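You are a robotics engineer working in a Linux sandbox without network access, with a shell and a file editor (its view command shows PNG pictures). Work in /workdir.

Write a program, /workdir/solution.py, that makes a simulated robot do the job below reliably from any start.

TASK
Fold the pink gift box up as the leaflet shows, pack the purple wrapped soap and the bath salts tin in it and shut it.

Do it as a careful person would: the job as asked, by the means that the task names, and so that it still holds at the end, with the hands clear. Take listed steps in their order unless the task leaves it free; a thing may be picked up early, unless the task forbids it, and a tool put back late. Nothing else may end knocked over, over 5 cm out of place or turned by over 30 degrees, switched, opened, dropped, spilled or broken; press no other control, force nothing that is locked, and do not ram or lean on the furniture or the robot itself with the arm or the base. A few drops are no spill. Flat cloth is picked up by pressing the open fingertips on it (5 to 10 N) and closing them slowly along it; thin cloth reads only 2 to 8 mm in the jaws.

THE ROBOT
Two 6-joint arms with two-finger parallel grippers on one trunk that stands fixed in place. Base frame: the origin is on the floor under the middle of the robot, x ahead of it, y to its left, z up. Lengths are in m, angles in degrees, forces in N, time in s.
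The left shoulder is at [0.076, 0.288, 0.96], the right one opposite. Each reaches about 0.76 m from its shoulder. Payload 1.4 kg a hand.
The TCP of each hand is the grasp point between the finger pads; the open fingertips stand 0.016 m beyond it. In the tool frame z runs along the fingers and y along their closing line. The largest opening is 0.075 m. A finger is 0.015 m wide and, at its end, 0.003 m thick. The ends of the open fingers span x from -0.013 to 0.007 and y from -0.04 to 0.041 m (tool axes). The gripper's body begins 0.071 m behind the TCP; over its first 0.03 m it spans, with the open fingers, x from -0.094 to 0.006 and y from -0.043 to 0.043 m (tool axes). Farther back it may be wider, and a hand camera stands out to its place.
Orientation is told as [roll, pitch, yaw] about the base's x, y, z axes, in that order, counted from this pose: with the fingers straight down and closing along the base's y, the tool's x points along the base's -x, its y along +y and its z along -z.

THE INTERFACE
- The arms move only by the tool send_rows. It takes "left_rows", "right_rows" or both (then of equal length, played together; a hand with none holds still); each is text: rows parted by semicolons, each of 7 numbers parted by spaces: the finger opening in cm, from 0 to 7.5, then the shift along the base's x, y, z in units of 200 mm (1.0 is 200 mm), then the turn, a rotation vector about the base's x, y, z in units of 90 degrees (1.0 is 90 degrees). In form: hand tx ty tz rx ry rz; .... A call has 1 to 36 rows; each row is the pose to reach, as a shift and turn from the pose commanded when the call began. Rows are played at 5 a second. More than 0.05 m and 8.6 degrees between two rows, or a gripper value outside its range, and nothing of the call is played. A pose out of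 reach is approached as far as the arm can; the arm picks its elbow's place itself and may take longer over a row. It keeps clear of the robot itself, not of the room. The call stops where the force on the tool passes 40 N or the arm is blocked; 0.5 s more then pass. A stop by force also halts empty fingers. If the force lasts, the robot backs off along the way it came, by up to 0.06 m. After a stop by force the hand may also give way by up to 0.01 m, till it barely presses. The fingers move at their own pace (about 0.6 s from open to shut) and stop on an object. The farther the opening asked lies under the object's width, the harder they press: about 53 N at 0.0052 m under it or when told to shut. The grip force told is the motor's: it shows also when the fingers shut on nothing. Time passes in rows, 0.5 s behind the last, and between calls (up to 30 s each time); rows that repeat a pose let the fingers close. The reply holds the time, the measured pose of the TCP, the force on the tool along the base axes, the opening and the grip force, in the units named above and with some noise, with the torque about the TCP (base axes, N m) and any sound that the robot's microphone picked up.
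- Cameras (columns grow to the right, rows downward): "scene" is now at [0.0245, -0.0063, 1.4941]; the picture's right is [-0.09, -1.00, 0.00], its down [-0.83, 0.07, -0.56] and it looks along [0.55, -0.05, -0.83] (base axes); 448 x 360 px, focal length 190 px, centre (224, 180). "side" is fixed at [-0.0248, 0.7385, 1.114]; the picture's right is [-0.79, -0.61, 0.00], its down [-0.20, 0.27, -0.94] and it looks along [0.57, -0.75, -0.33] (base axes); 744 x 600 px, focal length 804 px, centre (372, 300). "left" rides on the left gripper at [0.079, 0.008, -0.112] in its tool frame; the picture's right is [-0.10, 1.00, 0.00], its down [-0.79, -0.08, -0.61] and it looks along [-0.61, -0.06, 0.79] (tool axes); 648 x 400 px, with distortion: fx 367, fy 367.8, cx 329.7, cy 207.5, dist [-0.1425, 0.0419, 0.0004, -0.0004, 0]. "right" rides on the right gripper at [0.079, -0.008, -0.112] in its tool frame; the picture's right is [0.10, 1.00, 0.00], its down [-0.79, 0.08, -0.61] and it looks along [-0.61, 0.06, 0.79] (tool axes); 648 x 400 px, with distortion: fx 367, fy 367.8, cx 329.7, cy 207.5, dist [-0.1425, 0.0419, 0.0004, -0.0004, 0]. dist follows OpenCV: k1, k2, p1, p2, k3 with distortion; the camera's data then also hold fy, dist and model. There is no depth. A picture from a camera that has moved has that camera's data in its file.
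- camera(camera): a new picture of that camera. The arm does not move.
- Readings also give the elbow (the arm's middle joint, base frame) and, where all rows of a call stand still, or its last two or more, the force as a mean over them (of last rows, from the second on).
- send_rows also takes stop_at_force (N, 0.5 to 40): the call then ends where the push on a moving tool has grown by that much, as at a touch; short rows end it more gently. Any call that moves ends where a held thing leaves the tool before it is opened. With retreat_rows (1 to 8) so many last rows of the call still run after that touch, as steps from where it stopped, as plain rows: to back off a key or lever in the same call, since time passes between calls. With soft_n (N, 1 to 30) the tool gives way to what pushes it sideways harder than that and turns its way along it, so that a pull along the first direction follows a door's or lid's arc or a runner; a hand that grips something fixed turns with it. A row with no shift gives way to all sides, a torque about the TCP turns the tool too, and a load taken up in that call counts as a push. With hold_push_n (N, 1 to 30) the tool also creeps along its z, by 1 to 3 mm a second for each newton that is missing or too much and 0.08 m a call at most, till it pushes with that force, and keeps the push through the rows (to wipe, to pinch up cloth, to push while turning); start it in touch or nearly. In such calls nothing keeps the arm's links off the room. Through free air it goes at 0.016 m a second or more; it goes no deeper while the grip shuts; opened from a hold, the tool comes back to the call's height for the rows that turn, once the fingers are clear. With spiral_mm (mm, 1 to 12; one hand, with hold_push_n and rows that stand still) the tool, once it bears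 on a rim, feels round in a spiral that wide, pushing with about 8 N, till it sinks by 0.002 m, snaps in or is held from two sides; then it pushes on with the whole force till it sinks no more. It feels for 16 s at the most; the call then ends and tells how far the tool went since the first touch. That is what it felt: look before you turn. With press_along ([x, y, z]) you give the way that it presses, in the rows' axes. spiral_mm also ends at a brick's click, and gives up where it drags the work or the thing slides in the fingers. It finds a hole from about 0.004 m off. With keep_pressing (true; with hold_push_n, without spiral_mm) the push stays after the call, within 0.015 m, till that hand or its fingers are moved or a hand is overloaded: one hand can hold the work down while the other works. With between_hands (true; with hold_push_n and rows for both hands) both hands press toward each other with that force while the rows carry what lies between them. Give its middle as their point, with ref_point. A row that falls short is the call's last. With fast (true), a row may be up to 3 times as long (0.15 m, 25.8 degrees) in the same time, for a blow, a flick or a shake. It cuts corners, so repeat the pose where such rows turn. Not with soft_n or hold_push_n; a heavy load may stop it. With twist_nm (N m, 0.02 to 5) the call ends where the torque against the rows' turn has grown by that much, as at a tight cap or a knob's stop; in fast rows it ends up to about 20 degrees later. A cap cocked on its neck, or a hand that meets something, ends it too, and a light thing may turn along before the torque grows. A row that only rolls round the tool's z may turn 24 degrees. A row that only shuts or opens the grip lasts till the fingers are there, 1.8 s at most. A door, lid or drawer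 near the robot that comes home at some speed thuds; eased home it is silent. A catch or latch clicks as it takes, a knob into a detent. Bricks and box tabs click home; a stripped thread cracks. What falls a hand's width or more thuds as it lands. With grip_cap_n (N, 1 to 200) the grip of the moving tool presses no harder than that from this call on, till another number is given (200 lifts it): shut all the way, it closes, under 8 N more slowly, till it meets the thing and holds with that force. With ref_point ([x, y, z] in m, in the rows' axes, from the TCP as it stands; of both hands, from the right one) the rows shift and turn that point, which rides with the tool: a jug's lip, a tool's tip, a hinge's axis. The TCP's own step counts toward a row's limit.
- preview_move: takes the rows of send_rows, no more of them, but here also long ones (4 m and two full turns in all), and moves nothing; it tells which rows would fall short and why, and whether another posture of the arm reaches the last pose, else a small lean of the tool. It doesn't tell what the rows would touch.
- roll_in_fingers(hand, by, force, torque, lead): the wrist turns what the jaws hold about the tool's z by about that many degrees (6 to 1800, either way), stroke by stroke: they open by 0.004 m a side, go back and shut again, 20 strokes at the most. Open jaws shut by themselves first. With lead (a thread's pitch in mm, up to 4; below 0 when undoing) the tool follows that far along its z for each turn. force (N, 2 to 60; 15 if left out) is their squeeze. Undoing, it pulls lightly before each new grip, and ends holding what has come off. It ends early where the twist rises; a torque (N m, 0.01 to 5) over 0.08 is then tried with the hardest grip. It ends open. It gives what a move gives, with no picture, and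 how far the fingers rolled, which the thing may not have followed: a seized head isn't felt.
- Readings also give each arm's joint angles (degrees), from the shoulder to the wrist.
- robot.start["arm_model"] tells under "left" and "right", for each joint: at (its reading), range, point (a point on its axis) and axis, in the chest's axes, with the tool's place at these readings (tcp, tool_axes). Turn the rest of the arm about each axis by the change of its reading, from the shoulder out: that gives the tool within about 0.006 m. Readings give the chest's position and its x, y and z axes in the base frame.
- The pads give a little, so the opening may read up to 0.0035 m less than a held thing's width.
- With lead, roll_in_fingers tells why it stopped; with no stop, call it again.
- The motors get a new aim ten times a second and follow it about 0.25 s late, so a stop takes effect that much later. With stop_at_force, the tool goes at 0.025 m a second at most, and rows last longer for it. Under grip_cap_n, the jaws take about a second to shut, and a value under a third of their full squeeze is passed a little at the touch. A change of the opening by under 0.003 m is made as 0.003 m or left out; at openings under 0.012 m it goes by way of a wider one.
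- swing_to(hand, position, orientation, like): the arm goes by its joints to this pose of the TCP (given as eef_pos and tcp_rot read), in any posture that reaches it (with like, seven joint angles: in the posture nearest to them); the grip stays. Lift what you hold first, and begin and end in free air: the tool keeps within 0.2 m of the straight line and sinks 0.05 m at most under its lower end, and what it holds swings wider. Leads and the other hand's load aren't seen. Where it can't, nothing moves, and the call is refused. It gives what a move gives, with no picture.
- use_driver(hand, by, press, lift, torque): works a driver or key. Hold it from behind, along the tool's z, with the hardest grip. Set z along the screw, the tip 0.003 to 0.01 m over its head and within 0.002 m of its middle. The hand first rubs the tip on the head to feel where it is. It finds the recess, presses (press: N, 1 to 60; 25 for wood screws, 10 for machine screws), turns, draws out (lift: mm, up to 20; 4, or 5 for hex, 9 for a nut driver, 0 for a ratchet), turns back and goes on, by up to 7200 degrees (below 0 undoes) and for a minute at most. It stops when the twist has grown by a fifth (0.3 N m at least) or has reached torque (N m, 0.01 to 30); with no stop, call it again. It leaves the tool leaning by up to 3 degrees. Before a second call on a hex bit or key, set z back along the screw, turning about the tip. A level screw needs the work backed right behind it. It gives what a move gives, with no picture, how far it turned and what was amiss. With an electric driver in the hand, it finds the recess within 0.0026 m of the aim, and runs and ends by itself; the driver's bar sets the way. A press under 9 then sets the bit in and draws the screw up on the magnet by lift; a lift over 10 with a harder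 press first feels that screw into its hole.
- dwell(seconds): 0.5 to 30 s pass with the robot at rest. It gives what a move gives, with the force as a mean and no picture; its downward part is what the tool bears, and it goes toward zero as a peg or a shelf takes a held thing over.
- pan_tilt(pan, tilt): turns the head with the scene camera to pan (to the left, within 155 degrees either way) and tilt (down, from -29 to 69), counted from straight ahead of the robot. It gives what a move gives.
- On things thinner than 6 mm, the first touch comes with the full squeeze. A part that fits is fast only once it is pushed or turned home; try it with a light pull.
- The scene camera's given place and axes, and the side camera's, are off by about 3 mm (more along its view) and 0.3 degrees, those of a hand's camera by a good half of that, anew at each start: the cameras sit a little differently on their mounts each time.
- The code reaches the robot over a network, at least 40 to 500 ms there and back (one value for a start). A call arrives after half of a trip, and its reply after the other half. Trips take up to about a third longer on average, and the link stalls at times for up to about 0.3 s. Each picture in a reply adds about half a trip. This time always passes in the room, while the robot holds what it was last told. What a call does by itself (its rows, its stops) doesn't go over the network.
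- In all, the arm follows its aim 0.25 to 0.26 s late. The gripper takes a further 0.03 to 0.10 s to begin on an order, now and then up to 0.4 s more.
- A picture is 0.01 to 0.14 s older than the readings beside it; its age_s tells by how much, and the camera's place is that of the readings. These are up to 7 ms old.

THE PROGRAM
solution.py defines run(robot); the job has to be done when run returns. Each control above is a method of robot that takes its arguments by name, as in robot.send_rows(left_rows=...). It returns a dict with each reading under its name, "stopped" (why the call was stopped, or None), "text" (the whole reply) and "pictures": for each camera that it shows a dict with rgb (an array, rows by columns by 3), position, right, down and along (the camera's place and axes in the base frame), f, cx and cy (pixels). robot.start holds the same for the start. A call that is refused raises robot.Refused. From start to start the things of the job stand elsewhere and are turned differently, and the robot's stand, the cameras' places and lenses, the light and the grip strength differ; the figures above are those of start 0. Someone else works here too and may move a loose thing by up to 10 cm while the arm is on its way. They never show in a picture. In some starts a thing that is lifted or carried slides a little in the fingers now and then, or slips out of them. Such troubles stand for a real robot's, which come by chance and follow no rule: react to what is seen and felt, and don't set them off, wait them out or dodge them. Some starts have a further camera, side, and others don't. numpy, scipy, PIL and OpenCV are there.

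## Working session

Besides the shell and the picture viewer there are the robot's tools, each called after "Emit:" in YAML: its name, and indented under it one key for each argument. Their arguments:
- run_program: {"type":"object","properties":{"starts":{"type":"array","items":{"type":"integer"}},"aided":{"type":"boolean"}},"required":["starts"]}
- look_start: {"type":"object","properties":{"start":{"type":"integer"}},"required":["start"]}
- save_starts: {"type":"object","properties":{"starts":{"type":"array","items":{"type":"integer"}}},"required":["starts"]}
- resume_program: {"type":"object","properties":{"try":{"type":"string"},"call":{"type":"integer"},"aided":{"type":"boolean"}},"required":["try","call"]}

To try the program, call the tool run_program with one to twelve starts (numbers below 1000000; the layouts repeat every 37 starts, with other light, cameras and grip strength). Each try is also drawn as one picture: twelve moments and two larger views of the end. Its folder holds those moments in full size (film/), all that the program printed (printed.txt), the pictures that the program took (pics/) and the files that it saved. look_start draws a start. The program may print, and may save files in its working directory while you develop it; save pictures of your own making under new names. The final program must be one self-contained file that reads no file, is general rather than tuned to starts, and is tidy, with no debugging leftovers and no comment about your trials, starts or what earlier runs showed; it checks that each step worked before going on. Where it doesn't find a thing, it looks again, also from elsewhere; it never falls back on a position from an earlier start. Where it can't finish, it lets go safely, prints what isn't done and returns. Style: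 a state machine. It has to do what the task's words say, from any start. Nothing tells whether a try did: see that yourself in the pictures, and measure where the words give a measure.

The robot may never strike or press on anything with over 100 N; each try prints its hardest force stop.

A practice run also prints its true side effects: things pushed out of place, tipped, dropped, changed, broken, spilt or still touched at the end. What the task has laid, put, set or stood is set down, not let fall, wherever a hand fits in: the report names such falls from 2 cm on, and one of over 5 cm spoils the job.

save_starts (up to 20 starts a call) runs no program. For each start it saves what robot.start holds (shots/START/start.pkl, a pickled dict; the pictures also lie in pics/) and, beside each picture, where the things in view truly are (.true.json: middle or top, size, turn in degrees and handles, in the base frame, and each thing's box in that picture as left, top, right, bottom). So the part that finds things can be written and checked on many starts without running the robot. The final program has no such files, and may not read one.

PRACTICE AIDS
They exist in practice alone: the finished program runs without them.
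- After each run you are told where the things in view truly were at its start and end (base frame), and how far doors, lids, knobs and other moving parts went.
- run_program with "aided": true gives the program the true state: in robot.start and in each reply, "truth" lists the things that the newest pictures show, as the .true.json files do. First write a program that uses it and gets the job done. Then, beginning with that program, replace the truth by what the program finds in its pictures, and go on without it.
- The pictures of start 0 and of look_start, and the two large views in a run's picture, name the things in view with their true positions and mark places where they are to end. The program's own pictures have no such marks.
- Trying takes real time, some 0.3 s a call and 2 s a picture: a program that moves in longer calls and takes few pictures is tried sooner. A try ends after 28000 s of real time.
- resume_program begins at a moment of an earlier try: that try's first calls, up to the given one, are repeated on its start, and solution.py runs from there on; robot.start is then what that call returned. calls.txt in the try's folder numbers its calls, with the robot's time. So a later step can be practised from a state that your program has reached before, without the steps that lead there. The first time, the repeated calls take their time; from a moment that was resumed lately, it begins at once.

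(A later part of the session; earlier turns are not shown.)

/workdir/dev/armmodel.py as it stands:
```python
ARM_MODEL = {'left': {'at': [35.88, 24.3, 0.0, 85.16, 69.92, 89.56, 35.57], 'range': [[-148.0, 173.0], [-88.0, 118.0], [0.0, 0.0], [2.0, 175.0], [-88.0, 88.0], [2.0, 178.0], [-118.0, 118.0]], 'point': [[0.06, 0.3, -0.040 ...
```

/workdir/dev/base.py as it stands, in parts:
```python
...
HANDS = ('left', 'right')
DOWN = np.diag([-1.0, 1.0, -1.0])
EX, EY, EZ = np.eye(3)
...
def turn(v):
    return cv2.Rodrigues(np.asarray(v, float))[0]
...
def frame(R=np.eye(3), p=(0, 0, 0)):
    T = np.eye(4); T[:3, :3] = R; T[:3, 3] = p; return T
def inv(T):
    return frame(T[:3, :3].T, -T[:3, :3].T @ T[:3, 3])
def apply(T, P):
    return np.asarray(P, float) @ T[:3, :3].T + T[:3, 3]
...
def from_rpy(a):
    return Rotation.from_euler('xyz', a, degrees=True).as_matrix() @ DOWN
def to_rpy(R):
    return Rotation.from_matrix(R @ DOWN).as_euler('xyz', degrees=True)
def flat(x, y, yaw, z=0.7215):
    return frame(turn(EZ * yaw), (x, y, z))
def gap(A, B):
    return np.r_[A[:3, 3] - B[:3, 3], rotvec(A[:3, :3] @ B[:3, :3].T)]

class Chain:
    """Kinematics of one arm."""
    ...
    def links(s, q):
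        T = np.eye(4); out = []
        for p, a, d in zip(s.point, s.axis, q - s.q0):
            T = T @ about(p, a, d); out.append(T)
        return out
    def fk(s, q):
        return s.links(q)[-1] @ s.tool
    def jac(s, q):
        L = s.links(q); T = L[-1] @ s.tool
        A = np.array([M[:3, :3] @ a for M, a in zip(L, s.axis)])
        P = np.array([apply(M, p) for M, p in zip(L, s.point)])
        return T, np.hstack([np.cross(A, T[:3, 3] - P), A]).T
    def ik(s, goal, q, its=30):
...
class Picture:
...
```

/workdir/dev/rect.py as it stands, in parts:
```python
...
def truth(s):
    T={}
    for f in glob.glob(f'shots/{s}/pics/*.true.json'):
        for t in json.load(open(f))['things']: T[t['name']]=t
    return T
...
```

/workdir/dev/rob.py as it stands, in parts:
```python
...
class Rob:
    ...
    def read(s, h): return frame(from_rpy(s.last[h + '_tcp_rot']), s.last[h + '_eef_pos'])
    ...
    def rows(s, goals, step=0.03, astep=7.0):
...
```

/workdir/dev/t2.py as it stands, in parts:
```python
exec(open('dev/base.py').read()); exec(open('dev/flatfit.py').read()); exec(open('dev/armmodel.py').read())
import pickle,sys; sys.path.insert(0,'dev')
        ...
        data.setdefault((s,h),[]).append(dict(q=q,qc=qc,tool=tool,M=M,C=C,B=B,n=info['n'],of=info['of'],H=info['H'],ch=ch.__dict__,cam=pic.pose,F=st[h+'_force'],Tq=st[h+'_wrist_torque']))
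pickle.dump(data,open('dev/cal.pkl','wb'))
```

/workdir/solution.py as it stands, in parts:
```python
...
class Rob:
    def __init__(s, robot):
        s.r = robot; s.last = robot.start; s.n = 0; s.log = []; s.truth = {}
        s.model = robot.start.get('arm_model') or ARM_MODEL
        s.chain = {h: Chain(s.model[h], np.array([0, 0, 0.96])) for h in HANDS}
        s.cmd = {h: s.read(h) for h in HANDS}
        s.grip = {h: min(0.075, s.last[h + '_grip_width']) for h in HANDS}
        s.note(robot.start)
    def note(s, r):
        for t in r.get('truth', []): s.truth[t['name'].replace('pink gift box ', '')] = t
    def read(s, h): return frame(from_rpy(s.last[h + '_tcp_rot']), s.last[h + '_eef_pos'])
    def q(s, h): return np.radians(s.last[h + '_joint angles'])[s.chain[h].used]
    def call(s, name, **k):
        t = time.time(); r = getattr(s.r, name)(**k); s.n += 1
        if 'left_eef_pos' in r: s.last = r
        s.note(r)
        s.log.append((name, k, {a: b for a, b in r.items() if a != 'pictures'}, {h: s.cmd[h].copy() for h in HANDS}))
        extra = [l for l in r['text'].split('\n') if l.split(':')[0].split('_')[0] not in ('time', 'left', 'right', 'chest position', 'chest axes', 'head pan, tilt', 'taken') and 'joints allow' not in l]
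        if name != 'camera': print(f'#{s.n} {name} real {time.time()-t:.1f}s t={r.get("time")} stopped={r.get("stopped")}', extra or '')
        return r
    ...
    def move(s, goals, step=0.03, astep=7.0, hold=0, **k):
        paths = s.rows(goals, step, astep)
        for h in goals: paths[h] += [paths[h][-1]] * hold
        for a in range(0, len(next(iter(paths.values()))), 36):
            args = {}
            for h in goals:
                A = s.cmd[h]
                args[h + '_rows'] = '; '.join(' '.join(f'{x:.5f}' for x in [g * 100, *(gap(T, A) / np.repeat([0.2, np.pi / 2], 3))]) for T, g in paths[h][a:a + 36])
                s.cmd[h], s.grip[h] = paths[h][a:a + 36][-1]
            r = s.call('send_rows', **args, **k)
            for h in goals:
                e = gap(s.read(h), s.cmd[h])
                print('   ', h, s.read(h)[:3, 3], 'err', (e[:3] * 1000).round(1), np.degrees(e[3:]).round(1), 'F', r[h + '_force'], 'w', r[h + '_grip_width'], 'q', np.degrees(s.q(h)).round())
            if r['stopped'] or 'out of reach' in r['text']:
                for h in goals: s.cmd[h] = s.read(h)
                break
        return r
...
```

```bash
cd /workdir; cat > dev/t3.py <<'EOF'
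exec(open('dev/base.py').read())
import pickle
from scipy.optimize import least_squares
data=pickle.load(open('dev/cal.pkl','rb'))
def mk(D):
    ch=Chain.__new__(Chain); ch.__dict__=D; return ch
def grav(ch,q):
    L=ch.links(q); pts=[(1,(ch.point[1]+ch.point[2])/2,1.3),(2,(ch.point[2]+ch.point[3])/2,1.0),(3,ch.point[4],0.45),(4,ch.point[5],0.4),(5,apply(ch.tool,(-0.04,0,-0.1)),0.7)]
    t=np.zeros(6)
    for k,p,m in pts:
        P=apply(L[k],p)
        for j in range(k+1): t[j]+=np.cross(P-apply(L[j],ch.point[j]),[0,0,-9.81*m])@(L[j][:3,:3]@ch.axis[j])
    return t
for key,obs in data.items():
    ch=mk(obs[0]['ch']); obs=[o for o in obs if o['n']>100]
    for o in obs:
        o['q'],_=ch.ik(o['tool'],o['q']); o['g']=grav(ch,o['q']); o['s']=np.tanh(np.degrees(o['qc']-o['q'])/0.15)
    Mm=obs[0]['M'].copy(); Mm[:3,3]=np.mean([o['M'][:3,3] for o in obs],0); Mm[:3,:3]=Rotation.from_matrix([o['M'][:3,:3] for o in obs]).mean().as_matrix()
    def res(x,mode,raw=False):
        out=[]
        for o in obs:
            dq=x[:6].copy()
            if 'g' in mode: dq+=x[18:24]*o['g']
            if 's' in mode: dq+=x[24:30]*o['s']
            if 'b' in mode: dq+=x[30:36]*np.tanh(o['g']/0.05)
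            T=ch.fk(o['q']+dq)@frame(turn(x[9:12]),x[6:9])
            Bx=frame(turn(x[15:18]),x[12:15])@o['B']
            e=gap(T,Bx@inv(o['C'])@inv(Mm)); out.append(e)
        out=np.array(out)
        if raw: return out
        return np.r_[(out/np.repeat([0.0007,0.003],3)).ravel(),x[:6]/0.05,x[6:9]/0.002,x[9:12]/0.005,x[12:15]/0.003,x[15:18]/0.01,x[18:24]/0.01,x[24:36]/0.02]
    print(key,len(obs))
    for mode in ('','g','s','gb','gsb'):
        x=least_squares(res,np.zeros(36),args=(mode,),loss='soft_l1').x; r=res(x,mode,True)
        print('  ',mode.ljust(4),'rms',(r[:,:3].std(0)*1000).round(1),np.degrees(r[:,3:].std(0)).round(2),'dq',np.degrees(x[:6]).round(1),'mount',(x[6:9]*1000).round(1),np.degrees(x[9:12]).round(1),*([('g',np.degrees(x[18:24]).round(2),'s',np.degrees(x[24:30]).round(2),'b',np.degrees(x[30:36]).round(2))] if mode=='gsb' else []))
EOF
python3 dev/t3.py | sed 's/array//g'
```

```text
(0, 'left') 20
        rms [0.7 1.6 1.4] [0.3  0.35 0.15] dq [-0.1 -0.5  1.7  1.5  1.5  2.5] mount [ 0.7 -0.3 -1. ] [-0.2  0.  -0. ]
   g    rms [0.6 1.4 1.4] [0.24 0.26 0.15] dq [-0.4 -0.7  0.6  2.   1.5  2.4] mount [ 0.7 -0.6  0.8] [-0.2  0.  -0. ]
   s    rms [0.6 1.2 1.3] [0.26 0.31 0.12] dq [-0.4 -0.   1.   2.1  1.6  2.5] mount [ 0.6  0.1 -2. ] [-0.1 -0.1 -0. ]
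   gb   rms [0.6 1.4 1.4] [0.23 0.26 0.15] dq [-0.4 -0.6  0.5  2.   1.5  2.4] mount [ 0.7 -0.6  0.8] [-0.2 -0.  -0. ]
   gsb  rms [0.6 1.1 1.2] [0.21 0.25 0.11] dq [-0.5 -0.5  0.3  2.4  1.6  2.4] mount [ 0.7 -0.2 -0.4] [-0.2 -0.1 -0. ] ('g', ([ 0.  ,  0.05,  0.12,  0.26, -0.11, -0.  ]), 's', ([-0.17, -0.12, -0.07, -0.1 ,  0.02,  0.03]), 'b', ([ 0.  , -0.09,  0.04,  0.05,  0.19, -0.12]))
(0, 'right') 21
        rms [1.  1.  0.8] [0.21 0.33 0.25] dq [-0.7  0.5  0.6  0.2  0.   0.1] mount [ 0.5 -0.4  1.7] [ 0.  -0.2  0. ]
   g    rms [1.  0.8 0.9] [0.18 0.24 0.25] dq [-0.8  0.8  0.1 -0.  -0.1  0.1] mount [ 0.6 -0.7  3.5] [ 0.1 -0.1  0. ]
   s    rms [0.7 0.6 0.8] [0.19 0.32 0.17] dq [-0.6  0.9  0.1  0.1  0.2  0.1] mount [ 1.8 -0.8 -0.3] [-0.  -0.1  0. ]
   gb   rms [1.  0.8 0.9] [0.22 0.21 0.22] dq [-0.9  0.9 -0.2  0.  -0.   0. ] mount [ 0.5 -0.6  3.9] [ 0.1 -0.1  0. ]
   gsb  rms [0.6 0.5 0.8] [0.19 0.23 0.15] dq [-0.7  0.9 -0.4 -0.2  0.1  0.1] mount [ 1.7 -0.9  1.4] [ 0. -0.  0.] ('g', ([-0.  ,  0.  ,  0.11,  0.17,  0.28,  0.  ]), 's', ([-0.18, -0.06, -0.01, -0.04, -0.01, -0.03]), 'b', ([ 0.  ,  0.14, -0.07,  0.19,  0.11,  0.3 ]))
(18, 'left') 17
        rms [1.4 1.  0.7] [0.27 0.43 0.26] dq [-0.2 -0.6  1.4 -0.6  2.4 -5. ] mount [-0.5  0.7 -0.8] [-0.1  0.2  0. ]
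   g    rms [1.2 0.8 0.7] [0.26 0.44 0.25] dq [-0.2 -1.8  1.1 -0.3  2.6 -5.2] mount [-0.6  0.2 -0.6] [0.  0.2 0. ]
   s    rms [1.4 1.  0.6] [0.27 0.43 0.23] dq [-0.  -0.7  1.1 -0.2  2.4 -5.1] mount [-0.5  0.5 -0.8] [-0.1  0.2  0. ]
   gb   rms [1.2 0.8 0.7] [0.26 0.45 0.2 ] dq [-0.3 -1.7  1.  -0.2  2.5 -5.1] mount [-0.5  0.4 -0.3] [-0.   0.1  0. ]
   gsb  rms [1.2 0.6 0.7] [0.26 0.45 0.19] dq [-0.1 -1.6  0.8 -0.4  2.6 -5.1] mount [-0.4  0.3 -0.8] [-0.   0.2  0. ] ('g', ([-0.  ,  0.09,  0.19,  0.12, -0.08,  0.01]), 's', ([-0.06, -0.09, -0.02,  0.01,  0.11, -0.04]), 'b', ([ 0.  , -0.23,  0.12,  0.1 ,  0.13,  0.8 ]))
(18, 'right') 22
        rms [0.8 1.3 0.9] [0.29 0.32 0.21] dq [-1.1  0.3  1.2 -1.6 -1.6 -0.2] mount [ 1.1 -0.3  0.7] [-0.2 -0.1  0. ]
   g    rms [0.9 1.  0.9] [0.17 0.24 0.21] dq [-1.3 -0.3 -0.  -1.2 -1.5 -0.3] mount [ 1.2 -0.1  3.1] [-0.2 -0.  -0. ]
   s    rms [0.7 0.8 0.9] [0.25 0.31 0.12] dq [-1.   0.5  0.9 -1.5 -1.5 -0.2] mount [ 2.  -0.1  0.1] [-0.1 -0.1  0. ]
   gb   rms [0.9 1.  0.8] [0.12 0.22 0.21] dq [-1.2 -0.   0.1 -1.2 -1.5 -0.2] mount [ 1.1 -0.   3. ] [-0.2 -0.  -0. ]
   gsb  rms [0.6 0.6 0.8] [0.13 0.23 0.12] dq [-1.1  0.1 -0.2 -1.2 -1.4 -0.2] mount [2.  0.2 1.7] [-0.1 -0.  -0. ] ('g', ([0.  , 0.04, 0.16, 0.17, 0.4 , 0.  ]), 's', ([-0.19, -0.05, -0.02, -0.06, -0.05, -0.03]), 'b', ([-0.  ,  0.02, -0.03,  0.22,  0.16,  0.09]))
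(31, 'left') 16
        rms [1.2 1.5 0.8] [0.22 0.38 0.14] dq [-0.4  0.1  1.2 -0.7 -0.1 -0.4] mount [-1.2 -0.7 -3.7] [0.2 0.3 0. ]
   g    rms [1.1 1.6 0.8] [0.18 0.4  0.14] dq [-0.6 -0.2  0.7 -0.4  0.  -0.4] mount [-1.1 -0.9 -3.2] [0.2 0.3 0. ]
   s    rms [1.2 1.2 0.7] [0.18 0.39 0.12] dq [-0.5  0.6  1.1 -0.9 -0.  -0.3] mount [-1.  -0.8 -4.3] [0.2 0.2 0. ]
   gb   rms [1.1 1.5 0.7] [0.2  0.37 0.13] dq [-0.6 -0.5  0.6 -0.2  0.1 -0.3] mount [-1.2 -1.  -3.2] [0.2 0.2 0. ]
   gsb  rms [1.1 1.2 0.7] [0.17 0.36 0.13] dq [-0.7 -0.2  0.6 -0.8  0.1 -0.3] mount [-1.1 -1.2 -4.6] [0.3 0.2 0. ] ('g', ([-0.  ,  0.07,  0.15, -0.16, -0.28,  0.  ]), 's', ([-0.16, -0.27, -0.19, -0.12, -0.05, -0.09]), 'b', ([-0.  , -0.04,  0.09,  0.15,  0.05,  0.35]))
(31, 'right') 19
        rms [3.3 3.5 4.4] [0.75 0.64 0.16] dq [-0.6  0.   0.7 -2.2 -2.3  5.6] mount [-0.5 -1.  -1.4] [ 0.  -0.1  0. ]
   g    rms [3.2 3.3 4.3] [0.7  0.6  0.16] dq [-0.5  0.1 -0.2 -2.6 -2.2  5.7] mount [-0.8 -1.3  0.1] [ 0.  -0.1  0. ]
   s    rms [2.6 3.5 4.1] [0.68 0.61 0.12] dq [-0.7  0.8  0.2 -2.3 -2.3  5.7] mount [-0.5 -1.  -1.4] [-0.1 -0.1  0. ]
   gb   rms [3.2 3.3 4.3] [0.69 0.58 0.16] dq [-0.6  0.2 -0.1 -2.5 -2.3  5.7] mount [-0.8 -1.4  0.4] [ 0.  -0.1  0. ]
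   gsb  rms [2.5 3.3 4. ] [0.6  0.51 0.12] dq [-0.6  0.8  0.1 -2.9 -2.3  5.9] mount [-0.7 -1.1  0.9] [-0.  -0.1  0. ] ('g', ([-0.  ,  0.03, -0.05,  1.72,  0.07,  0.  ]), 's', ([-0.21, -0.09, -0.23, -0.07, -0.01, -0.05]), 'b', ([ 0.  ,  0.13,  0.02, -0.28,  0.17,  0.4 ]))
(32, 'left') 14
        rms [0.8 1.1 1.3] [0.24 0.25 0.19] dq [ 0.4 -0.2  1.2 -3.7  0.7  2.4] mount [-1.1  1.4 -0.7] [-0.   0.1 -0. ]
   g    rms [0.8 1.  1.1] [0.21 0.26 0.19] dq [ 0.1 -0.6  1.  -3.6  0.7  2.4] mount [-1.2  1.5  0.1] [ 0.1  0.2 -0. ]
   s    rms [0.8 0.7 1. ] [0.23 0.24 0.17] dq [ 0.2  0.2  0.6 -3.2  0.6  2.4] mount [-0.9  1.6 -1. ] [-0.  0. -0.]
   gb   rms [0.6 0.8 1.1] [0.14 0.27 0.13] dq [-0.1 -0.5  0.9 -3.3  0.7  2.5] mount [-1.4  1.6  0.5] [ 0.1  0.  -0. ]
   gsb  rms [0.8 0.6 1. ] [0.15 0.26 0.13] dq [ 0.1  0.   0.5 -3.3  0.8  2.5] mount [-0.9  1.4 -0.2] [ 0.1  0.1 -0. ] ('g', ([-0.  ,  0.03,  0.04,  0.13, -0.12,  0.01]), 's', ([-0.16,  0.04,  0.1 ,  0.38, -0.03, -0.1 ]), 'b', ([-0.  ,  0.01,  0.08,  0.42,  0.26,  0.51]))
(32, 'right') 18
        rms [1.3 1.  1. ] [0.3  0.45 0.18] dq [-0.1  0.4  0.7  2.6  0.8  4.4] mount [-0.7 -0.6  0. ] [-0.1  0.4  0. ]
   g    rms [1.3 0.8 0.9] [0.21 0.43 0.17] dq [ 0.   0.9 -1.1  2.7  0.7  4.4] mount [-0.7 -0.4  1.5] [-0.1  0.4  0. ]
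   s    rms [1.1 0.9 1. ] [0.24 0.41 0.12] dq [ 0.   0.9 -0.1  3.1  0.9  4.4] mount [-0.1 -0.5 -0.9] [-0.1  0.3  0. ]
   gb   rms [1.2 0.9 1. ] [0.16 0.41 0.17] dq [-0.2  1.  -0.6  2.8  0.8  4.2] mount [-0.7 -0.3  1.9] [-0.1  0.4  0. ]
   gsb  rms [1.1 0.8 1. ] [0.15 0.41 0.11] dq [-0.1  1.3 -0.8  2.8  0.8  4.2] mount [-0.1 -0.2  0.3] [-0.1  0.4  0. ] ('g', ([-0.  , -0.04,  0.17, -0.21, -0.25,  0.  ]), 's', ([-0.16, -0.  , -0.01, -0.02, -0.05, -0.01]), 'b', ([ 0.  ,  0.19, -0.13,  0.29,  0.15,  0.11]))
```

```bash
cd /workdir; cat > dev/t4.py <<'EOF'
exec(open('dev/t3.py').read().split('for key,obs')[0])
for key,obs in data.items():
    ch=mk(obs[0]['ch']); rows=[]
    for a,o in zip(obs[:-1],obs[1:]):
        q,_=ch.ik(o['tool'],o['q']); Tc=ch.fk(o['qc']); Ta=ch.fk(a['qc']); g=gap(Ta,Tc)*0.15
        qb,_=ch.ik(frame(turn(g[3:])@Tc[:3,:3],Tc[:3,3]+g[:3]),o['qc'])
        rows.append(np.r_[np.degrees(o['qc']-qb),np.degrees(o['qc']-q),grav(ch,q)])
    r=np.array(rows); out=[]
    for j in range(6):
        p=r[r[:,j]>0.7,6+j]; m=r[r[:,j]<-0.7,6+j]
        out.append(f'{np.median(p):+.2f}({p.std():.2f})/{np.median(m):+.2f}({m.std():.2f})')
    print(key,*out)
print(r.round(1)[:, [1,7,13,2,8,14,3,9,15]])
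EOF
python3 dev/t4.py 2>/dev/null
```

```text
(0, 'left') +0.26(0.08)/-0.21(0.07) +0.74(0.30)/-0.69(0.10) +0.22(0.21)/-0.73(0.36) +0.53(0.26)/-0.37(0.18) +0.46(0.16)/-0.38(0.11) +0.41(0.14)/-0.41(0.14)
(0, 'right') +0.19(0.06)/-0.36(0.06) +0.97(0.28)/-0.91(2.03) +0.35(2.71)/-0.95(0.39) +0.58(0.28)/-0.44(1.65) +0.48(0.13)/-0.36(0.13) +0.31(0.18)/-0.37(0.15)
(18, 'left') +0.17(0.13)/-0.09(0.14) +0.84(0.25)/-0.82(0.16) +0.32(0.25)/-0.62(0.18) +0.57(0.21)/-0.53(0.28) +0.47(0.11)/-0.47(0.22) +0.40(0.11)/-0.47(0.24)
(18, 'right') +0.23(0.07)/-0.30(0.12) +0.78(0.32)/-1.01(0.18) +0.56(0.20)/-0.41(0.62) +0.30(0.35)/-0.34(0.29) +0.49(0.13)/-0.43(0.11) +0.33(0.16)/-0.39(0.15)
(31, 'left') +0.31(0.07)/-0.26(0.11) +0.71(0.14)/-0.68(0.09) +0.40(0.15)/-0.62(0.15) +0.44(0.16)/-0.39(0.29) +0.53(0.15)/-0.35(0.14) +0.39(0.14)/-0.35(0.19)
(31, 'right') +0.16(0.04)/-0.25(0.09) +0.68(1.20)/-0.81(0.06) -0.00(0.87)/-0.23(2.38) +0.22(1.36)/-0.18(0.47) +0.38(0.16)/-0.51(0.15) +0.38(0.14)/-0.61(0.16)
(32, 'left') +0.24(0.19)/-0.20(0.12) +0.73(0.32)/-0.74(0.21) +0.43(0.21)/-0.74(0.34) +0.57(0.20)/-0.62(0.22) +0.46(0.13)/-0.48(0.14) +0.37(0.16)/-0.45(0.17)
(32, 'right') +0.30(0.07)/-0.33(0.05) +0.72(0.23)/-0.82(0.26) +0.49(0.39)/-1.13(0.60) +0.79(0.13)/-0.48(0.34) +0.53(0.16)/-0.52(0.12) +0.27(0.19)/-0.34(0.16)
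[[ -1.1  -0.9  10.8   1.8   0.5   5.1  -1.9  -0.4   0.4]
 [  1.8   0.6  11.    0.2   0.1   5.   -1.9  -0.6   0.5]
 [  0.7   0.7  11.4   0.7   0.1   4.6  -0.4  -0.1   0.2]
 [  0.1   0.2  11.3  -2.1  -1.3   4.5   4.1   0.9  -0.3]
 [ -4.7  -0.8   6.8   6.8   0.5   4.9  -7.1  -0.5   0.9]
 [ -2.9  -0.7  10.7  10.3   0.6   4.8 -12.8  -0.7   0.3]
 [ -4.8  -1.5  11.6  10.    1.5   4.7  -7.2  -1.3  -0.2]
 [  0.8   0.3  12.6   0.4   0.5   5.   -2.3  -0.7  -0. ]
 [ -1.2  -1.1  12.    2.6   0.5   4.5   0.3   0.2  -0.4]
 [ -0.8  -0.8  12.3   2.1  -0.1   5.2  -5.7  -0.1   0.4]
 [ -1.9  -0.9  10.7   2.7   0.1   5.   -0.9   0.1   0.4]
 [ -2.7  -0.7   9.    3.    0.3   5.3  -2.2  -0.3   0.8]
 [  1.7   0.7  11.6   0.7  -0.3   4.9  -0.7  -0.3   0.1]
 [ -4.9  -1.1  11.3   9.6   0.9   5.2  -9.   -1.1   0.3]
 [ -1.4  -0.7  10.9   6.    0.2   5.1  -7.5  -0.5   0.7]
 [ -2.1  -0.5   8.2   4.9   0.5   4.3  -3.9  -0.9   0.8]
 [ 10.5   1.2  13.3 -18.8  -1.8   5.5   9.6   0.9   0.4]
 [ -3.7  -1.   11.3   9.    0.4   4.9  -4.6  -0.3   0.1]
 [  0.5   0.   11.    0.5   0.5   5.2  -1.8  -0.4   0.6]
 [  2.3   0.7  11.5  -4.9  -0.2   4.9   6.7   0.6  -0.1]
 [  2.6   0.9  10.8  -1.5  -1.    4.4   3.9   0.7  -0.4]]
```

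```bash
cd /workdir; cat > dev/rob.py <<'EOF'
import time, pickle
LAG = np.radians([0.25, 0.8, 0.5, 0.5, 0.45, 0.38])
KP = np.array([80, 80, 80, 10, 10, 10.0])
TIP = np.array([0, 0, 0.016])
OUT = open('out.txt', 'w')
def P(*a): print(*a, file=OUT, flush=True)
def tool(B, tip, yaw, lean=(0, 0), at=TIP):
    """tip in mm (box frame), yaw in deg (direction of the hand's body in box frame), lean: wrist displaced toward (x,y) by that many degrees."""
    R = B[:3, :3] @ turn(np.radians([-lean[1], lean[0], 0])) @ turn(EZ * np.radians(yaw)) @ DOWN
    return frame(R, apply(B, np.array(tip) / 1000) - R @ at)
class Rob:
    def __init__(s, robot, dq=None):
        s.r = robot; s.last = robot.start; s.n = 0; s.log = []; s.truth = {}
        s.model = ARM_MODEL
        s.chain = {h: Chain(s.model[h], np.array([0, 0, 0.96])) for h in HANDS}
        s.dq = dq or {h: np.zeros(6) for h in HANDS}
        s.cmd = {h: s.read(h) for h in HANDS}
        s.aim = {h: s.true(h) for h in HANDS}
        s.lag = {h: np.zeros(6) for h in HANDS}
        s.push = {h: np.zeros(3) for h in HANDS}
        s.grip = {h: min(0.075, s.last[h + '_grip_width']) for h in HANDS}
        s.note(robot.start); s.B = np.eye(4); s.k = 0
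    def note(s, r):
        for t in r.get('truth', []): s.truth[t['name'].replace('pink gift box ', '')] = t
    def read(s, h): return frame(from_rpy(s.last[h + '_tcp_rot']), s.last[h + '_eef_pos'])
    def q(s, h): return s.chain[h].ik(s.read(h), np.radians(s.last[h + '_joint angles'])[s.chain[h].used])[0]
    def true(s, h): return s.chain[h].fk(s.q(h) + s.dq[h])
    def call(s, name, **k):
        t = time.time(); r = getattr(s.r, name)(**k); s.n += 1
        if 'left_eef_pos' in r: s.last = r
        s.note(r)
        s.log.append((name, k, {a: b for a, b in r.items() if a != 'pictures'}, {h: s.cmd[h].copy() for h in HANDS}))
        extra = [l for l in r['text'].split('\n') if l.split(':')[0].split('_')[0] not in ('time', 'left', 'right', 'chest position', 'chest axes', 'head pan, tilt', 'taken') and 'joints allow' not in l]
        if name != 'camera' and (extra or r.get('stopped')): P(f'#{s.n} {name} stopped={r.get("stopped")}', extra or '')
        return r
    def shoot(s, cam, name=None):
        r = s.call('camera', camera=cam); d = r['pictures'][cam]
        s.log[-1][2]['pic'] = d; s.log[-1][2]['state'] = {a: b for a, b in s.last.items() if a != 'pictures'}
        if name is not None:
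            s.k += 1; im = d['rgb'][..., ::-1].copy(); cv2.putText(im, f'{s.k} {name}', (5, 20), 0, 0.7, (0, 0, 255), 2); cv2.imwrite(f'my_{s.k:03d}_{cam}.jpg', im)
        return Picture(d)
    def angles(s):
        return ' '.join(f"{''.join(w[0] for w in k.split()) if k != 'lid' else k}={t['now']:.0f}" for k, t in sorted(s.truth.items()) if 'now' in t and abs(t['now']) > 0.5)
    def box(s):
        t = s.truth['pink gift box']; c = np.array(t['centre']); a = np.radians(t['yaw'])
        return flat(c[0], c[1], a)
    def sync(s, h, T):
        q, _ = s.chain[h].ik(T, s.q(h)); C = s.chain[h].fk(q - s.dq[h])
        s.call('swing_to', hand=h, position=C[:3, 3].tolist(), orientation=to_rpy(C[:3, :3]).tolist())
        s.cmd[h] = C; s.aim[h] = T; s.lag[h] = np.zeros(6); s.show([h])
    def show(s, hands):
        t = s.truth.get('pink gift box'); line = f'#{s.n} t={s.last["time"]}'
        for h in hands:
            T = s.true(h); tip = apply(inv(s.B), apply(T, TIP)) * 1000; e = tip - apply(inv(s.B), apply(s.aim[h], TIP)) * 1000
            line += f' | {h[0]} tip {tip.round(1)} e {e.round(1)} F {(s.B[:3, :3].T @ s.last[h + "_force"]).round()} w {s.last[h + "_grip_width"]*1000:.0f}'
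        P(line, '|', s.angles(), '| box', (apply(inv(s.B), t['centre']) * 1000).round(), t['yaw'], t['tilt'] or '')
    def move(s, goals, step=0.03, astep=6.0, hold=0, quiet=False, **k):
        """goals: hand -> list of T or dict(T=, grip=, push=)"""
        paths = {h: [] for h in goals}
        cur = {h: dict(T=s.aim[h], grip=s.grip[h], push=s.push[h]) for h in goals}
        for i in range(max(len(g) for g in goals.values())):
            tg = {h: g[min(i, len(g) - 1)] for h, g in goals.items()}
            tg = {h: {**cur[h], **(t if isinstance(t, dict) else dict(T=t))} for h, t in tg.items()}
            g = {h: gap(tg[h]['T'] @ frame(p=TIP), cur[h]['T'] @ frame(p=TIP)) for h in goals}
            n = int(np.ceil(max(max(np.linalg.norm(v[:3]) / step, np.degrees(np.linalg.norm(v[3:])) / astep, np.linalg.norm(tg[h]['push'] - cur[h]['push']) / 3, 1e-6) for h, v in g.items())))
            for h in goals:
                A = cur[h]['T'] @ frame(p=TIP)
                paths[h] += [(frame(turn(g[h][3:] * j / n) @ A[:3, :3], A[:3, 3] + g[h][:3] * j / n) @ frame(p=-TIP), tg[h]['grip'], cur[h]['push'] + (np.array(tg[h]['push']) - cur[h]['push']) * j / n) for j in range(1, n + 1)]
                cur[h] = tg[h]; cur[h]['push'] = np.array(cur[h]['push'], float)
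        cmds = {}
        for h in goals:
            paths[h] += [paths[h][-1]] * hold
            ch = s.chain[h]; q, _ = ch.ik(s.aim[h], s.q(h) + s.dq[h]); cmds[h] = []
            for T, g, F in paths[h]:
                q1, e = ch.ik(T, q)
                if e > 1e-3: P('UNREACHABLE', h, e, np.degrees(q1))
                s.lag[h] = np.clip(s.lag[h] + 3 * (q1 - q), -LAG, LAG); q = q1
                Tq, J = ch.jac(q)
                qc = q - s.dq[h] + s.lag[h] + J.T @ np.r_[F, np.cross(Tq[:3, :3] @ TIP, F)] / KP
                cmds[h].append((ch.fk(np.clip(qc, ch.lo + 0.03, ch.hi - 0.03)), g))
            s.aim[h], s.grip[h], s.push[h] = paths[h][-1]
        for a in range(0, len(next(iter(paths.values()))), 36):
            args = {}
            for h in goals:
                A = s.cmd[h]
                args[h + '_rows'] = '; '.join(' '.join(f'{x:.5f}' for x in [g * 100, *(gap(T, A) / np.repeat([0.2, np.pi / 2], 3))]) for T, g in cmds[h][a:a + 36])
                s.cmd[h] = cmds[h][a:a + 36][-1][0]
            r = s.call('send_rows', **args, **k)
            if r['stopped'] or 'out of reach' in r['text']:
                for h in goals: s.cmd[h] = s.read(h); s.aim[h] = s.true(h); s.push[h] = np.zeros(3)
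                break
        if not quiet: s.show(list(goals))
        return r
    def save(s): pickle.dump(s.log, open('log.pkl', 'wb'))
DQ0 = {'left': np.radians([-0.1, -0.5, 1.7, 1.5, 1.5, 2.5]), 'right': np.radians([-0.7, 0.5, 0.6, 0.2, 0., 0.1])}
EOF
cat > dev/e3.py <<'EOF'
def run(robot):
    b = Rob(robot, DQ0); B = b.B = flat(0.4622, 0.098, np.radians(-13.6))
    L = lambda *g, **k: b.move({'left': list(g)}, **k)
    R = lambda *g, **k: b.move({'right': list(g)}, **k)
    F = lambda *f: B[:3, :3] @ np.array(f, float)
    b.sync('left', tool(B, (-30, 100, 120), -15, (0, 15)))
    b.sync('right', frame(from_rpy([0, 0, 20]), (0.32, -0.25, 0.9)))
    b.shoot('side')
    L(dict(T=tool(B, (-30, 100, 15), -15, (0, 15)), grip=0.0))
    L(tool(B, (-30, 100, 1.5), -15, (0, 15)), step=0.005)
    L(dict(push=F(0, 0, -10)))
    t = lambda x, z, y=-20: tool(B, (x, y, z), 90, (0, -15))
    R(dict(T=t(-145, 80), grip=0.0), t(-145, 15))
    R(t(-145, -1.5), step=0.005)
    R(dict(push=F(0, 0, -2)))
    b.shoot('side', 'down'); b.shoot('right', 'down')
    R(t(-135.7, -1.5), step=0.003)
    R(dict(push=F(3, 0, -1)))
    b.shoot('side', 'push'); b.shoot('right', 'push')
    for a in (5, 10, 15, 20, 30):
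        R(dict(T=t(-81.5 - 54 * np.cos(np.radians(a)), -1.5 + 54 * np.sin(np.radians(a))), push=F(3, 0, 0)), step=0.003)
    b.shoot('side', 'lift'); b.shoot('right', 'lift')
    R(dict(T=t(-115, 18), push=F(0, 0, 0)), step=0.003)
    b.shoot('side', 'under')
    for x in (-105, -95, -85, -75, -65, -55, -45):
        R(t(x, 25), step=0.004)
        if x in (-105, -85, -65, -45):
            b.shoot('side', f'x{x}')
            R(t(-140, 25), step=0.01); b.call('dwell', seconds=3); b.show(['right'])
    b.call('dwell', seconds=20); b.show(['right'])
    b.shoot('side', 'end')
    b.save()
EOF
cat > dev/sheet.py <<'EOF'
import sys,glob,cv2,numpy as np
d=sys.argv[1]; cols=int(sys.argv[2]) if len(sys.argv)>2 else 4; sel=sys.argv[3] if len(sys.argv)>3 else ''
fs=sorted(glob.glob(d+'/my_*.jpg'))
if sel:
    if sel[0].isdigit():
        keep=set()
        for p in sel.split(','):
            a=p.split('-'); keep|=set(range(int(a[0]),int(a[-1])+1))
        fs=[f for f in fs if int(f.split('my_')[1][:3]) in keep]
    else: fs=[f for f in fs if sel in f]
W=int(sys.argv[4]) if len(sys.argv)>4 else 1600
w=W//cols; h=int(w*0.66); ims=[]
for f in fs:
    im=cv2.imread(f)
    if 'side' in f:
        lab=im[:28,:300].copy(); im=im[109:].copy(); im[:28,:300]=lab
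    im=((im/255.)**0.8*255).astype(np.uint8)
    ims.append(cv2.resize(im,(w,h),interpolation=cv2.INTER_AREA))
while len(ims)%cols: ims.append(ims[0]*0)
cv2.imwrite('/workdir/view/a.png',np.vstack([np.hstack(ims[i:i+cols]) for i in range(0,len(ims),cols)]))
EOF
cat dev/base.py dev/armmodel.py dev/rob.py dev/e3.py > solution.py
```

```text
(no output)
```

Emit:
run_program:
  starts: [0]
  aided: true

```text
start 0: the program ran to its end; ended at 87 s after 45 calls; force stops 0; side effects: wj gift back is still touched; picture: runs/005_start0/film.png
truly, at the start (base frame, m): pink gift box middle [0.462, 0.098, 0.721], turned -14.0 degrees; purple wrapped soap middle [0.556, -0.25, 0.734], turned -80.0 degrees; pink gift box inside top [0.463, 0.1, 0.723], turned -14.0 degrees; bath salts tin middle [0.47, -0.258, 0.734], turned -84.0 degrees; pink gift box left side middle [0.358, 0.124, 0.721], turned to -0.0 degrees (shut 90.0, open 0.0); pink gift box left front ear middle [0.335, 0.029, 0.721], turned to -0.0 degrees (shut 90.0, open 0.0); pink gift box front wall middle [0.439, 0.004, 0.721], turned to -0.0 degrees (shut 90.0, open 0.0); pink gift box left back ear middle [0.381, 0.218, 0.721], turned to 0.0 degrees (shut 90.0, open 0.0); pink gift box wall top middle [0.432, -0.024, 0.721], turned to -0.0 degrees (shut 90.0, open 0.0); pink gift box inner wall middle [0.426, -0.052, 0.721], turned to -0.0 degrees (shut 90.0, open 0.0); pink gift box back wall middle [0.485, 0.193, 0.721], turned to -0.0 degrees (shut 90.0, open 0.0); pink gift box right side middle [0.566, 0.073, 0.721], turned to -0.0 degrees (shut 90.0, open 0.0); pink gift box right front ear middle [0.543, -0.021, 0.721], turned to -0.0 degrees (shut 90.0, open 0.0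); pink gift box left lid wing middle [0.414, 0.308, 0.721], turned to 0.0 degrees (shut 90.0, open 0.0); pink gift box lid middle [0.507, 0.282, 0.721], turned to 0.0 degrees (shut 90.0, open 0.0); pink gift box right back ear middle [0.589, 0.167, 0.721], turned to 0.0 degrees (shut 90.0, open 0.0)
truly, at the end (base frame, m): pink gift box middle [0.462, 0.098, 0.722], turned -14.0 degrees; purple wrapped soap middle [0.556, -0.25, 0.734], turned -80.0 degrees; pink gift box inside top [0.463, 0.1, 0.723], turned -14.0 degrees; bath salts tin middle [0.47, -0.258, 0.734], turned -84.0 degrees; pink gift box back wall middle [0.485, 0.193, 0.721], turned to -0.0 degrees (shut 90.0, open 0.0); pink gift box left side middle [0.358, 0.124, 0.722], turned to 1.2 degrees (shut 90.0, open 0.0); pink gift box lid middle [0.507, 0.282, 0.722], turned to 0.0 degrees (shut 90.0, open 0.0); pink gift box left front ear middle [0.335, 0.029, 0.722], turned to -0.0 degrees (shut 90.0, open 0.0); pink gift box left back ear middle [0.381, 0.218, 0.722], turned to 1.0 degrees (shut 90.0, open 0.0); pink gift box left lid wing middle [0.414, 0.308, 0.722], turned to 0.0 degrees (shut 90.0, open 0.0); pink gift box right back ear middle [0.589, 0.167, 0.722], turned to 1.1 degrees (shut 90.0, open 0.0); pink gift box right lid wing middle [0.601, 0.263, 0.722], turned to 0.0 degrees (shut 90.0, open 0.0); pink gift box front wall middle [0.439, 0.004, 0.722], turned to -0.0 degrees (shut 90.0, open 0.0); pink gift box right side middle [0.566, 0.073, 0.722], turned to -0.0 degrees (shut 90.0, open 0.0); pink gift box lid flap middle [0.527, 0.367, 0.722], turned to -0.0 degrees (shut 90.0, open 0.0); pink gift box wall top middle [0.433, -0.024, 0.722], turned to -0.0 degrees (shut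 90.0, open 0.0)
truly, parts that move: pink gift box left side turns from 90 (shut) to 0 (open) degrees: -0 at the start, -0 to 1.2 on the way, 1.2 at the end; pink gift box left front ear turns from 90 (shut) to 0 (open) degrees: -0 at the start, -0 to -0 on the way, -0 at the end; pink gift box front wall turns from 90 (shut) to 0 (open) degrees: -0 at the start, -0 to -0 on the way, -0 at the end; pink gift box left back ear turns from 90 (shut) to 0 (open) degrees: 0 at the start, 0 to 1 on the way, 1 at the end; pink gift box wall top turns from 90 (shut) to 0 (open) degrees: -0 at the start, -0 to -0 on the way, -0 at the end; pink gift box inner wall turns from 90 (shut) to 0 (open) degrees: -0 at the start, -0 to -0 on the way, -0 at the end; pink gift box back wall turns from 90 (shut) to 0 (open) degrees: -0 at the start, -0 to -0 on the way, -0 at the end; pink gift box right side turns from 90 (shut) to 0 (open) degrees: -0 at the start, -0 to -0 on the way, -0 at the end
```

```bash
cd /workdir; d=$(ls -d runs/* | tail -1); cat $d/out.txt; python3 dev/sheet.py $d 4
```

```text
#1 t=1.2 | l tip [-31.6 101.  123.8] e [-1.6  1.   3.8] F [-2. -1. -0.] w 75 |  | box [-0. -0. -1.] -14.0 
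#2 t=2.7 | r tip [ -55.4 -372.   161.6] e [ 1.  -0.4 -0.9] F [2. 1. 0.] w 75 |  | box [-0. -0. -1.] -14.0 
#4 t=4.4 | l tip [-30.5 100.9  15.1] e [-0.5  0.9  0.1] F [-2.  1.  2.] w 0 |  | box [-0. -0. -1.] -14.0 
#5 t=5.8 | l tip [-31.4 100.4   0.8] e [-1.4  0.4 -0.7] F [-1.  0.  2.] w 0 |  | box [-0. -0.  0.] -14.0 
#6 t=7.2 | l tip [-31.5 101.9  -1.8] e [-1.5  1.9 -3.3] F [-0.  0. 10.] w 0 |  | box [-0. -0. -1.] -14.0 
#7 t=11.1 | r tip [-146.   -20.2   15. ] e [-1.  -0.2  0. ] F [-1. -1.  2.] w 0 |  | box [-0. -0. -1.] -14.0 
#8 t=12.5 | r tip [-146.6  -20.7   -2.1] e [-1.6 -0.7 -0.6] F [1. 2. 1.] w 0 |  | box [-0. -0. -1.] -14.0 
#9 t=13.5 | r tip [-146.6  -20.9   -3.1] e [-1.6 -0.9 -1.6] F [1. 1. 6.] w 0 |  | box [-0. -0. -1.] -14.0 
#12 t=15.5 | r tip [-142.7  -22.5   -3.3] e [-7.  -2.5 -1.8] F [-1. -3.  2.] w 0 |  | box [-0. -0. -1.] -14.0 
#13 t=16.5 | r tip [-131.9  -24.3   -2.9] e [ 3.8 -4.3 -1.4] F [-4. -3.  1.] w 0 |  | box [-0. -0. -1.] -14.0 
#16 t=18.0 | r tip [-131.6  -23.8   -1.8] e [ 3.7 -3.8 -5. ] F [-3.  0. -1.] w 0 |  | box [-0. -0.  0.] -14.0 
#17 t=19.1 | r tip [-122.3  -24.9    5.6] e [12.4 -4.9 -2.3] F [-0. -2. -1.] w 0 | lbe=1 ls=1 rbe=1 | box [-0. -0.  0.] -14.0 
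#18 t=20.2 | r tip [-117.7  -19.9   13.4] e [16.   0.1  0.9] F [ 1.  3. -1.] w 0 | lbe=1 ls=1 rbe=1 | box [-0. -0.  0.] -14.0 
#19 t=21.2 | r tip [-115.1  -18.3   17.9] e [17.2  1.7  0.9] F [-0. -1. -1.] w 0 | lbe=1 ls=1 rbe=1 | box [-0. -0.  0.] -14.0 
#20 t=22.7 | r tip [-110.8  -17.7   26.2] e [17.5  2.3  0.7] F [-0. -0. -1.] w 0 | lbe=1 ls=1 rbe=1 | box [-0. -0.  0.] -14.0 
#23 t=25.0 | r tip [-115.6  -20.4   17.8] e [-0.6 -0.4 -0.2] F [-2. -5. -0.] w 0 | lbe=1 ls=1 rbe=1 | box [-0. -0.  0.] -14.0 
#25 t=26.7 | r tip [-106.1  -20.3   24.2] e [-1.1 -0.3 -0.8] F [-1. -2.  0.] w 0 | lbe=1 ls=1 rbe=1 | box [-0. -0.  0.] -14.0 
#27 t=28.4 | r tip [-139.1  -21.2   23.2] e [ 0.9 -1.2 -1.8] F [ 1.  3. -1.] w 0 | lbe=1 ls=1 rbe=1 | box [-0. -0.  0.] -14.0 
#28 t=32.0 | r tip [-139.4  -21.3   23.2] e [ 0.6 -1.3 -1.8] F [ 1.  3. -1.] w 0 | lbe=1 ls=1 rbe=1 | box [-0. -0.  0.] -14.0 
#29 t=35.1 | r tip [-95.5 -20.8  25.4] e [-0.5 -0.8  0.4] F [-4. -4.  1.] w 0 | lbe=1 ls=1 rbe=1 | box [-0. -0.  0.] -14.0 
#30 t=36.4 | r tip [-86.1 -21.   24.1] e [-1.1 -1.  -0.9] F [-3. -4.  1.] w 0 | lbe=1 ls=1 rbe=1 | box [-0. -0.  0.] -14.0 
#32 t=38.5 | r tip [-139.6  -22.    22.3] e [ 0.4 -2.  -2.7] F [ 2.  3. -1.] w 0 | lbe=1 ls=1 rbe=1 | box [-0. -0.  0.] -14.0 
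#33 t=42.2 | r tip [-140.   -22.1   22.2] e [ 0.  -2.1 -2.8] F [ 2.  3. -1.] w 0 | lbe=1 ls=1 rbe=1 | box [-0. -0.  0.] -14.0 
#34 t=46.3 | r tip [-76.2 -20.6  24.1] e [-1.2 -0.6 -0.9] F [-4. -7.  1.] w 0 | lbe=1 ls=1 rbe=1 | box [-0. -0.  0.] -14.0 
#35 t=47.5 | r tip [-65.8 -20.9  25. ] e [-0.8 -0.9  0. ] F [-3. -5.  0.] w 0 | lbe=1 ls=1 rbe=1 | box [-0. -0.  0.] -14.0 
#37 t=50.1 | r tip [-139.2  -21.1   23.2] e [ 0.8 -1.1 -1.8] F [ 2.  4. -1.] w 0 | lbe=1 ls=1 rbe=1 | box [-0. -0.  0.] -14.0 
#38 t=53.7 | r tip [-139.6  -21.8   22.5] e [ 0.4 -1.8 -2.5] F [ 2.  4. -1.] w 0 | lbe=1 ls=1 rbe=1 | box [-0. -0.  0.] -14.0 
#39 t=58.8 | r tip [-56.1 -20.7  24.9] e [-1.1 -0.7 -0.1] F [-3. -4.  0.] w 0 | lbe=1 ls=1 rbe=1 | box [-0. -0.  0.] -14.0 
#40 t=60.0 | r tip [-46.7 -21.   24.7] e [-1.7 -1.  -0.3] F [-4. -6.  0.] w 0 | lbe=1 ls=1 rbe=1 | box [-0. -0.  0.] -14.0 
#42 t=63.0 | r tip [-139.3  -21.3   23.5] e [ 0.7 -1.3 -1.5] F [ 2.  4. -0.] w 0 | lbe=1 ls=1 rbe=1 | box [-0. -0.  0.] -14.0 
#43 t=66.6 | r tip [-139.5  -21.3   23.5] e [ 0.5 -1.3 -1.5] F [ 2.  3. -1.] w 0 | lbe=1 ls=1 rbe=1 | box [-0. -0.  0.] -14.0 
#44 t=87.2 | r tip [-140.3  -21.3   23.8] e [-0.3 -1.3 -1.2] F [1. 3. 0.] w 0 | lbe=1 ls=1 rbe=1 | box [-0. -0.  0.] -14.0 
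```

View /workdir/view/a.png

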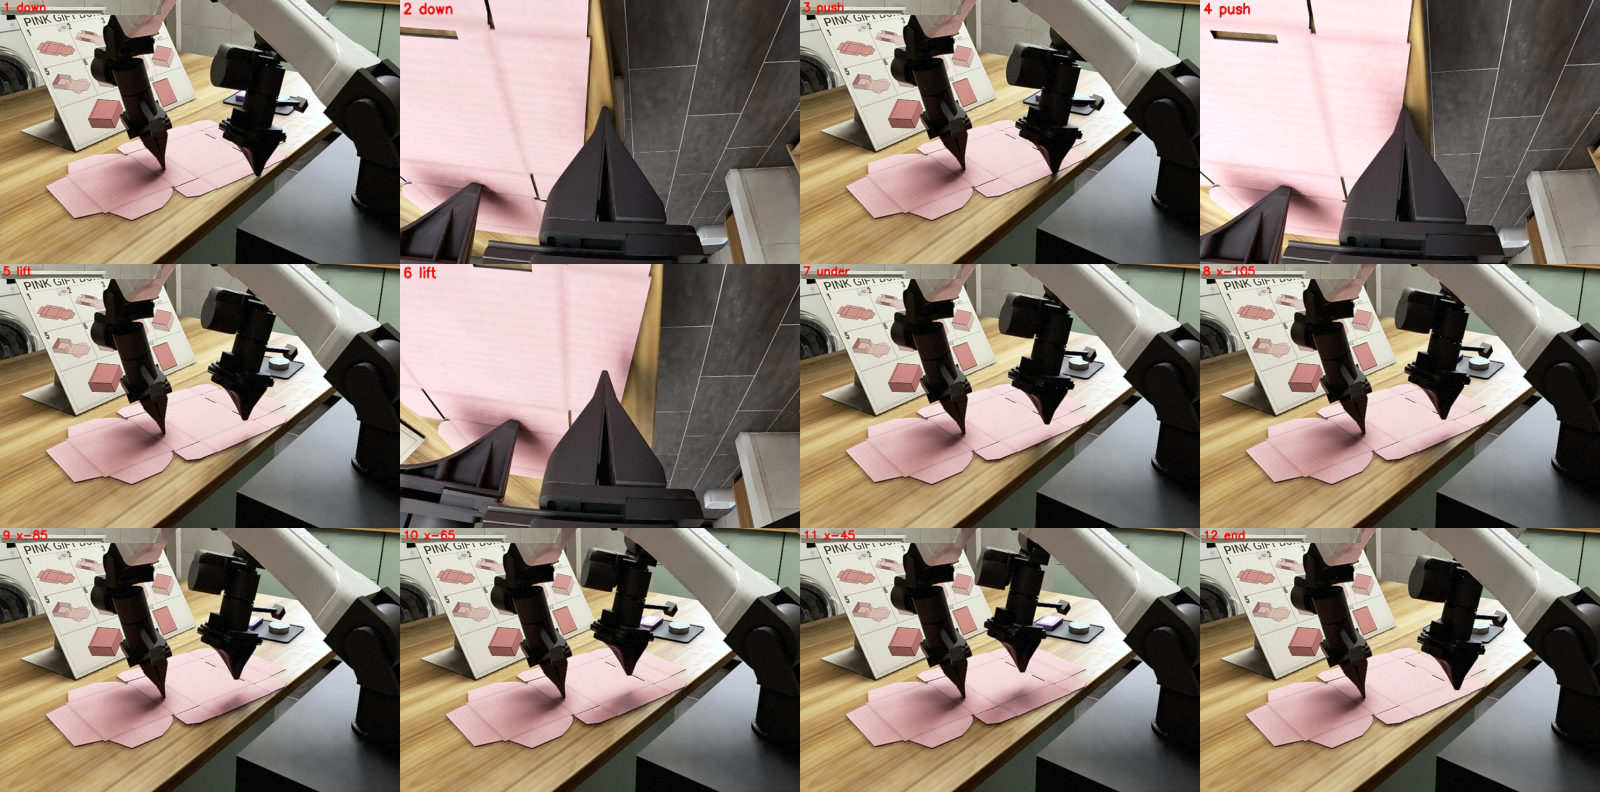

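```bash
cd /workdir; python3 - <<'EOF'
import re
s=open('dev/rob.py').read()
s=s.replace("""line += f' | {h[0]} tip {tip.round(1)} e {e.round(1)} F {(s.B[:3, :3].T @ s.last[h + "_force"]).round()} w {s.last[h + "_grip_width"]*1000:.0f}'""",
"""line += f' |{h[0]} {fm(tip)} e {fm(e)} F {fm(s.B[:3, :3].T @ s.last[h + "_force"])} w{s.last[h + "_grip_width"]*1000:.0f}'""")
s=s.replace("""P(line, '|', s.angles(), '| box', (apply(inv(s.B), t['centre']) * 1000).round(), t['yaw'], t['tilt'] or '')""","""P(line, '|', s.angles(), '|', fm(apply(inv(s.B), t['centre']) * 1000), int(t['yaw']), t['tilt'] or '')""")
s=s.replace("def tool(B","def fm(v): return ','.join(str(int(round(x))) for x in v)\ndef tool(B")
s=s.replace("abs(t['now']) > 0.5","abs(t['now']) > 2.5").replace("""line = f'#{s.n} t={s.last["time"]}'""","line = f'#{s.n}'")
open('dev/rob.py','w').write(s)
EOF
cat > dev/e4.py <<'EOF'
def run(robot):
    b = Rob(robot, DQ0); B = b.B = flat(0.4622, 0.098, np.radians(-13.6))
    L = lambda *g, **k: b.move({'left': list(g)}, **k)
    R = lambda *g, **k: b.move({'right': list(g)}, **k)
    F = lambda *f: B[:3, :3] @ np.array(f, float)
    b.sync('left', tool(B, (-30, 100, 120), -15, (0, 15)))
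    b.sync('right', frame(from_rpy([0, 0, 20]), (0.32, -0.25, 0.9)))
    b.shoot('side')
    L(dict(T=tool(B, (-10, 110, 15), -30, (5, 20)), grip=0.0), quiet=True)
    L(tool(B, (-10, 110, 1.5), -30, (5, 20)), step=0.005, quiet=True)
    L(dict(push=F(0, 0, -15)))
    for name, w, lean in (('closed30', 0, 30), ('closed50', 0, 50), ('open10', 0.05, 10), ('open35', 0.05, 35), ('open55', 0.04, 55)):
        P(name)
        at = TIP + [0, w / 2, 0]
        t = lambda x, z, y=-30: tool(B, (x, y, z), 90, (-lean, 0), at)
        R(dict(T=t(-143, 60), grip=w), t(-143, 12), quiet=True)
        R(t(-141, -0.5), step=0.005, quiet=True)
        R(dict(push=F(0, 0, -2)))
        R(t(-134, -0.5), dict(push=F(3, 0, -2)), step=0.003)
        b.shoot('side', name + 'push'); b.shoot('right', name + 'push')
        for a in (0, 3, 6, 10, 15, 25):
            R(dict(T=t(-81.5 - 52 * np.cos(np.radians(a)), -0.5 + 52 * np.sin(np.radians(a))), push=F(3, 0, 0)), step=0.002)
        b.shoot('side', name + 'lift')
        R(dict(T=t(-150, 25), push=F(0, 0, 0)), t(-150, 60), step=0.01)
        b.shoot('side', name + 'off')
    b.save()
EOF
cat dev/base.py dev/armmodel.py dev/rob.py dev/e4.py > solution.py
```

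```text
(no output)
```

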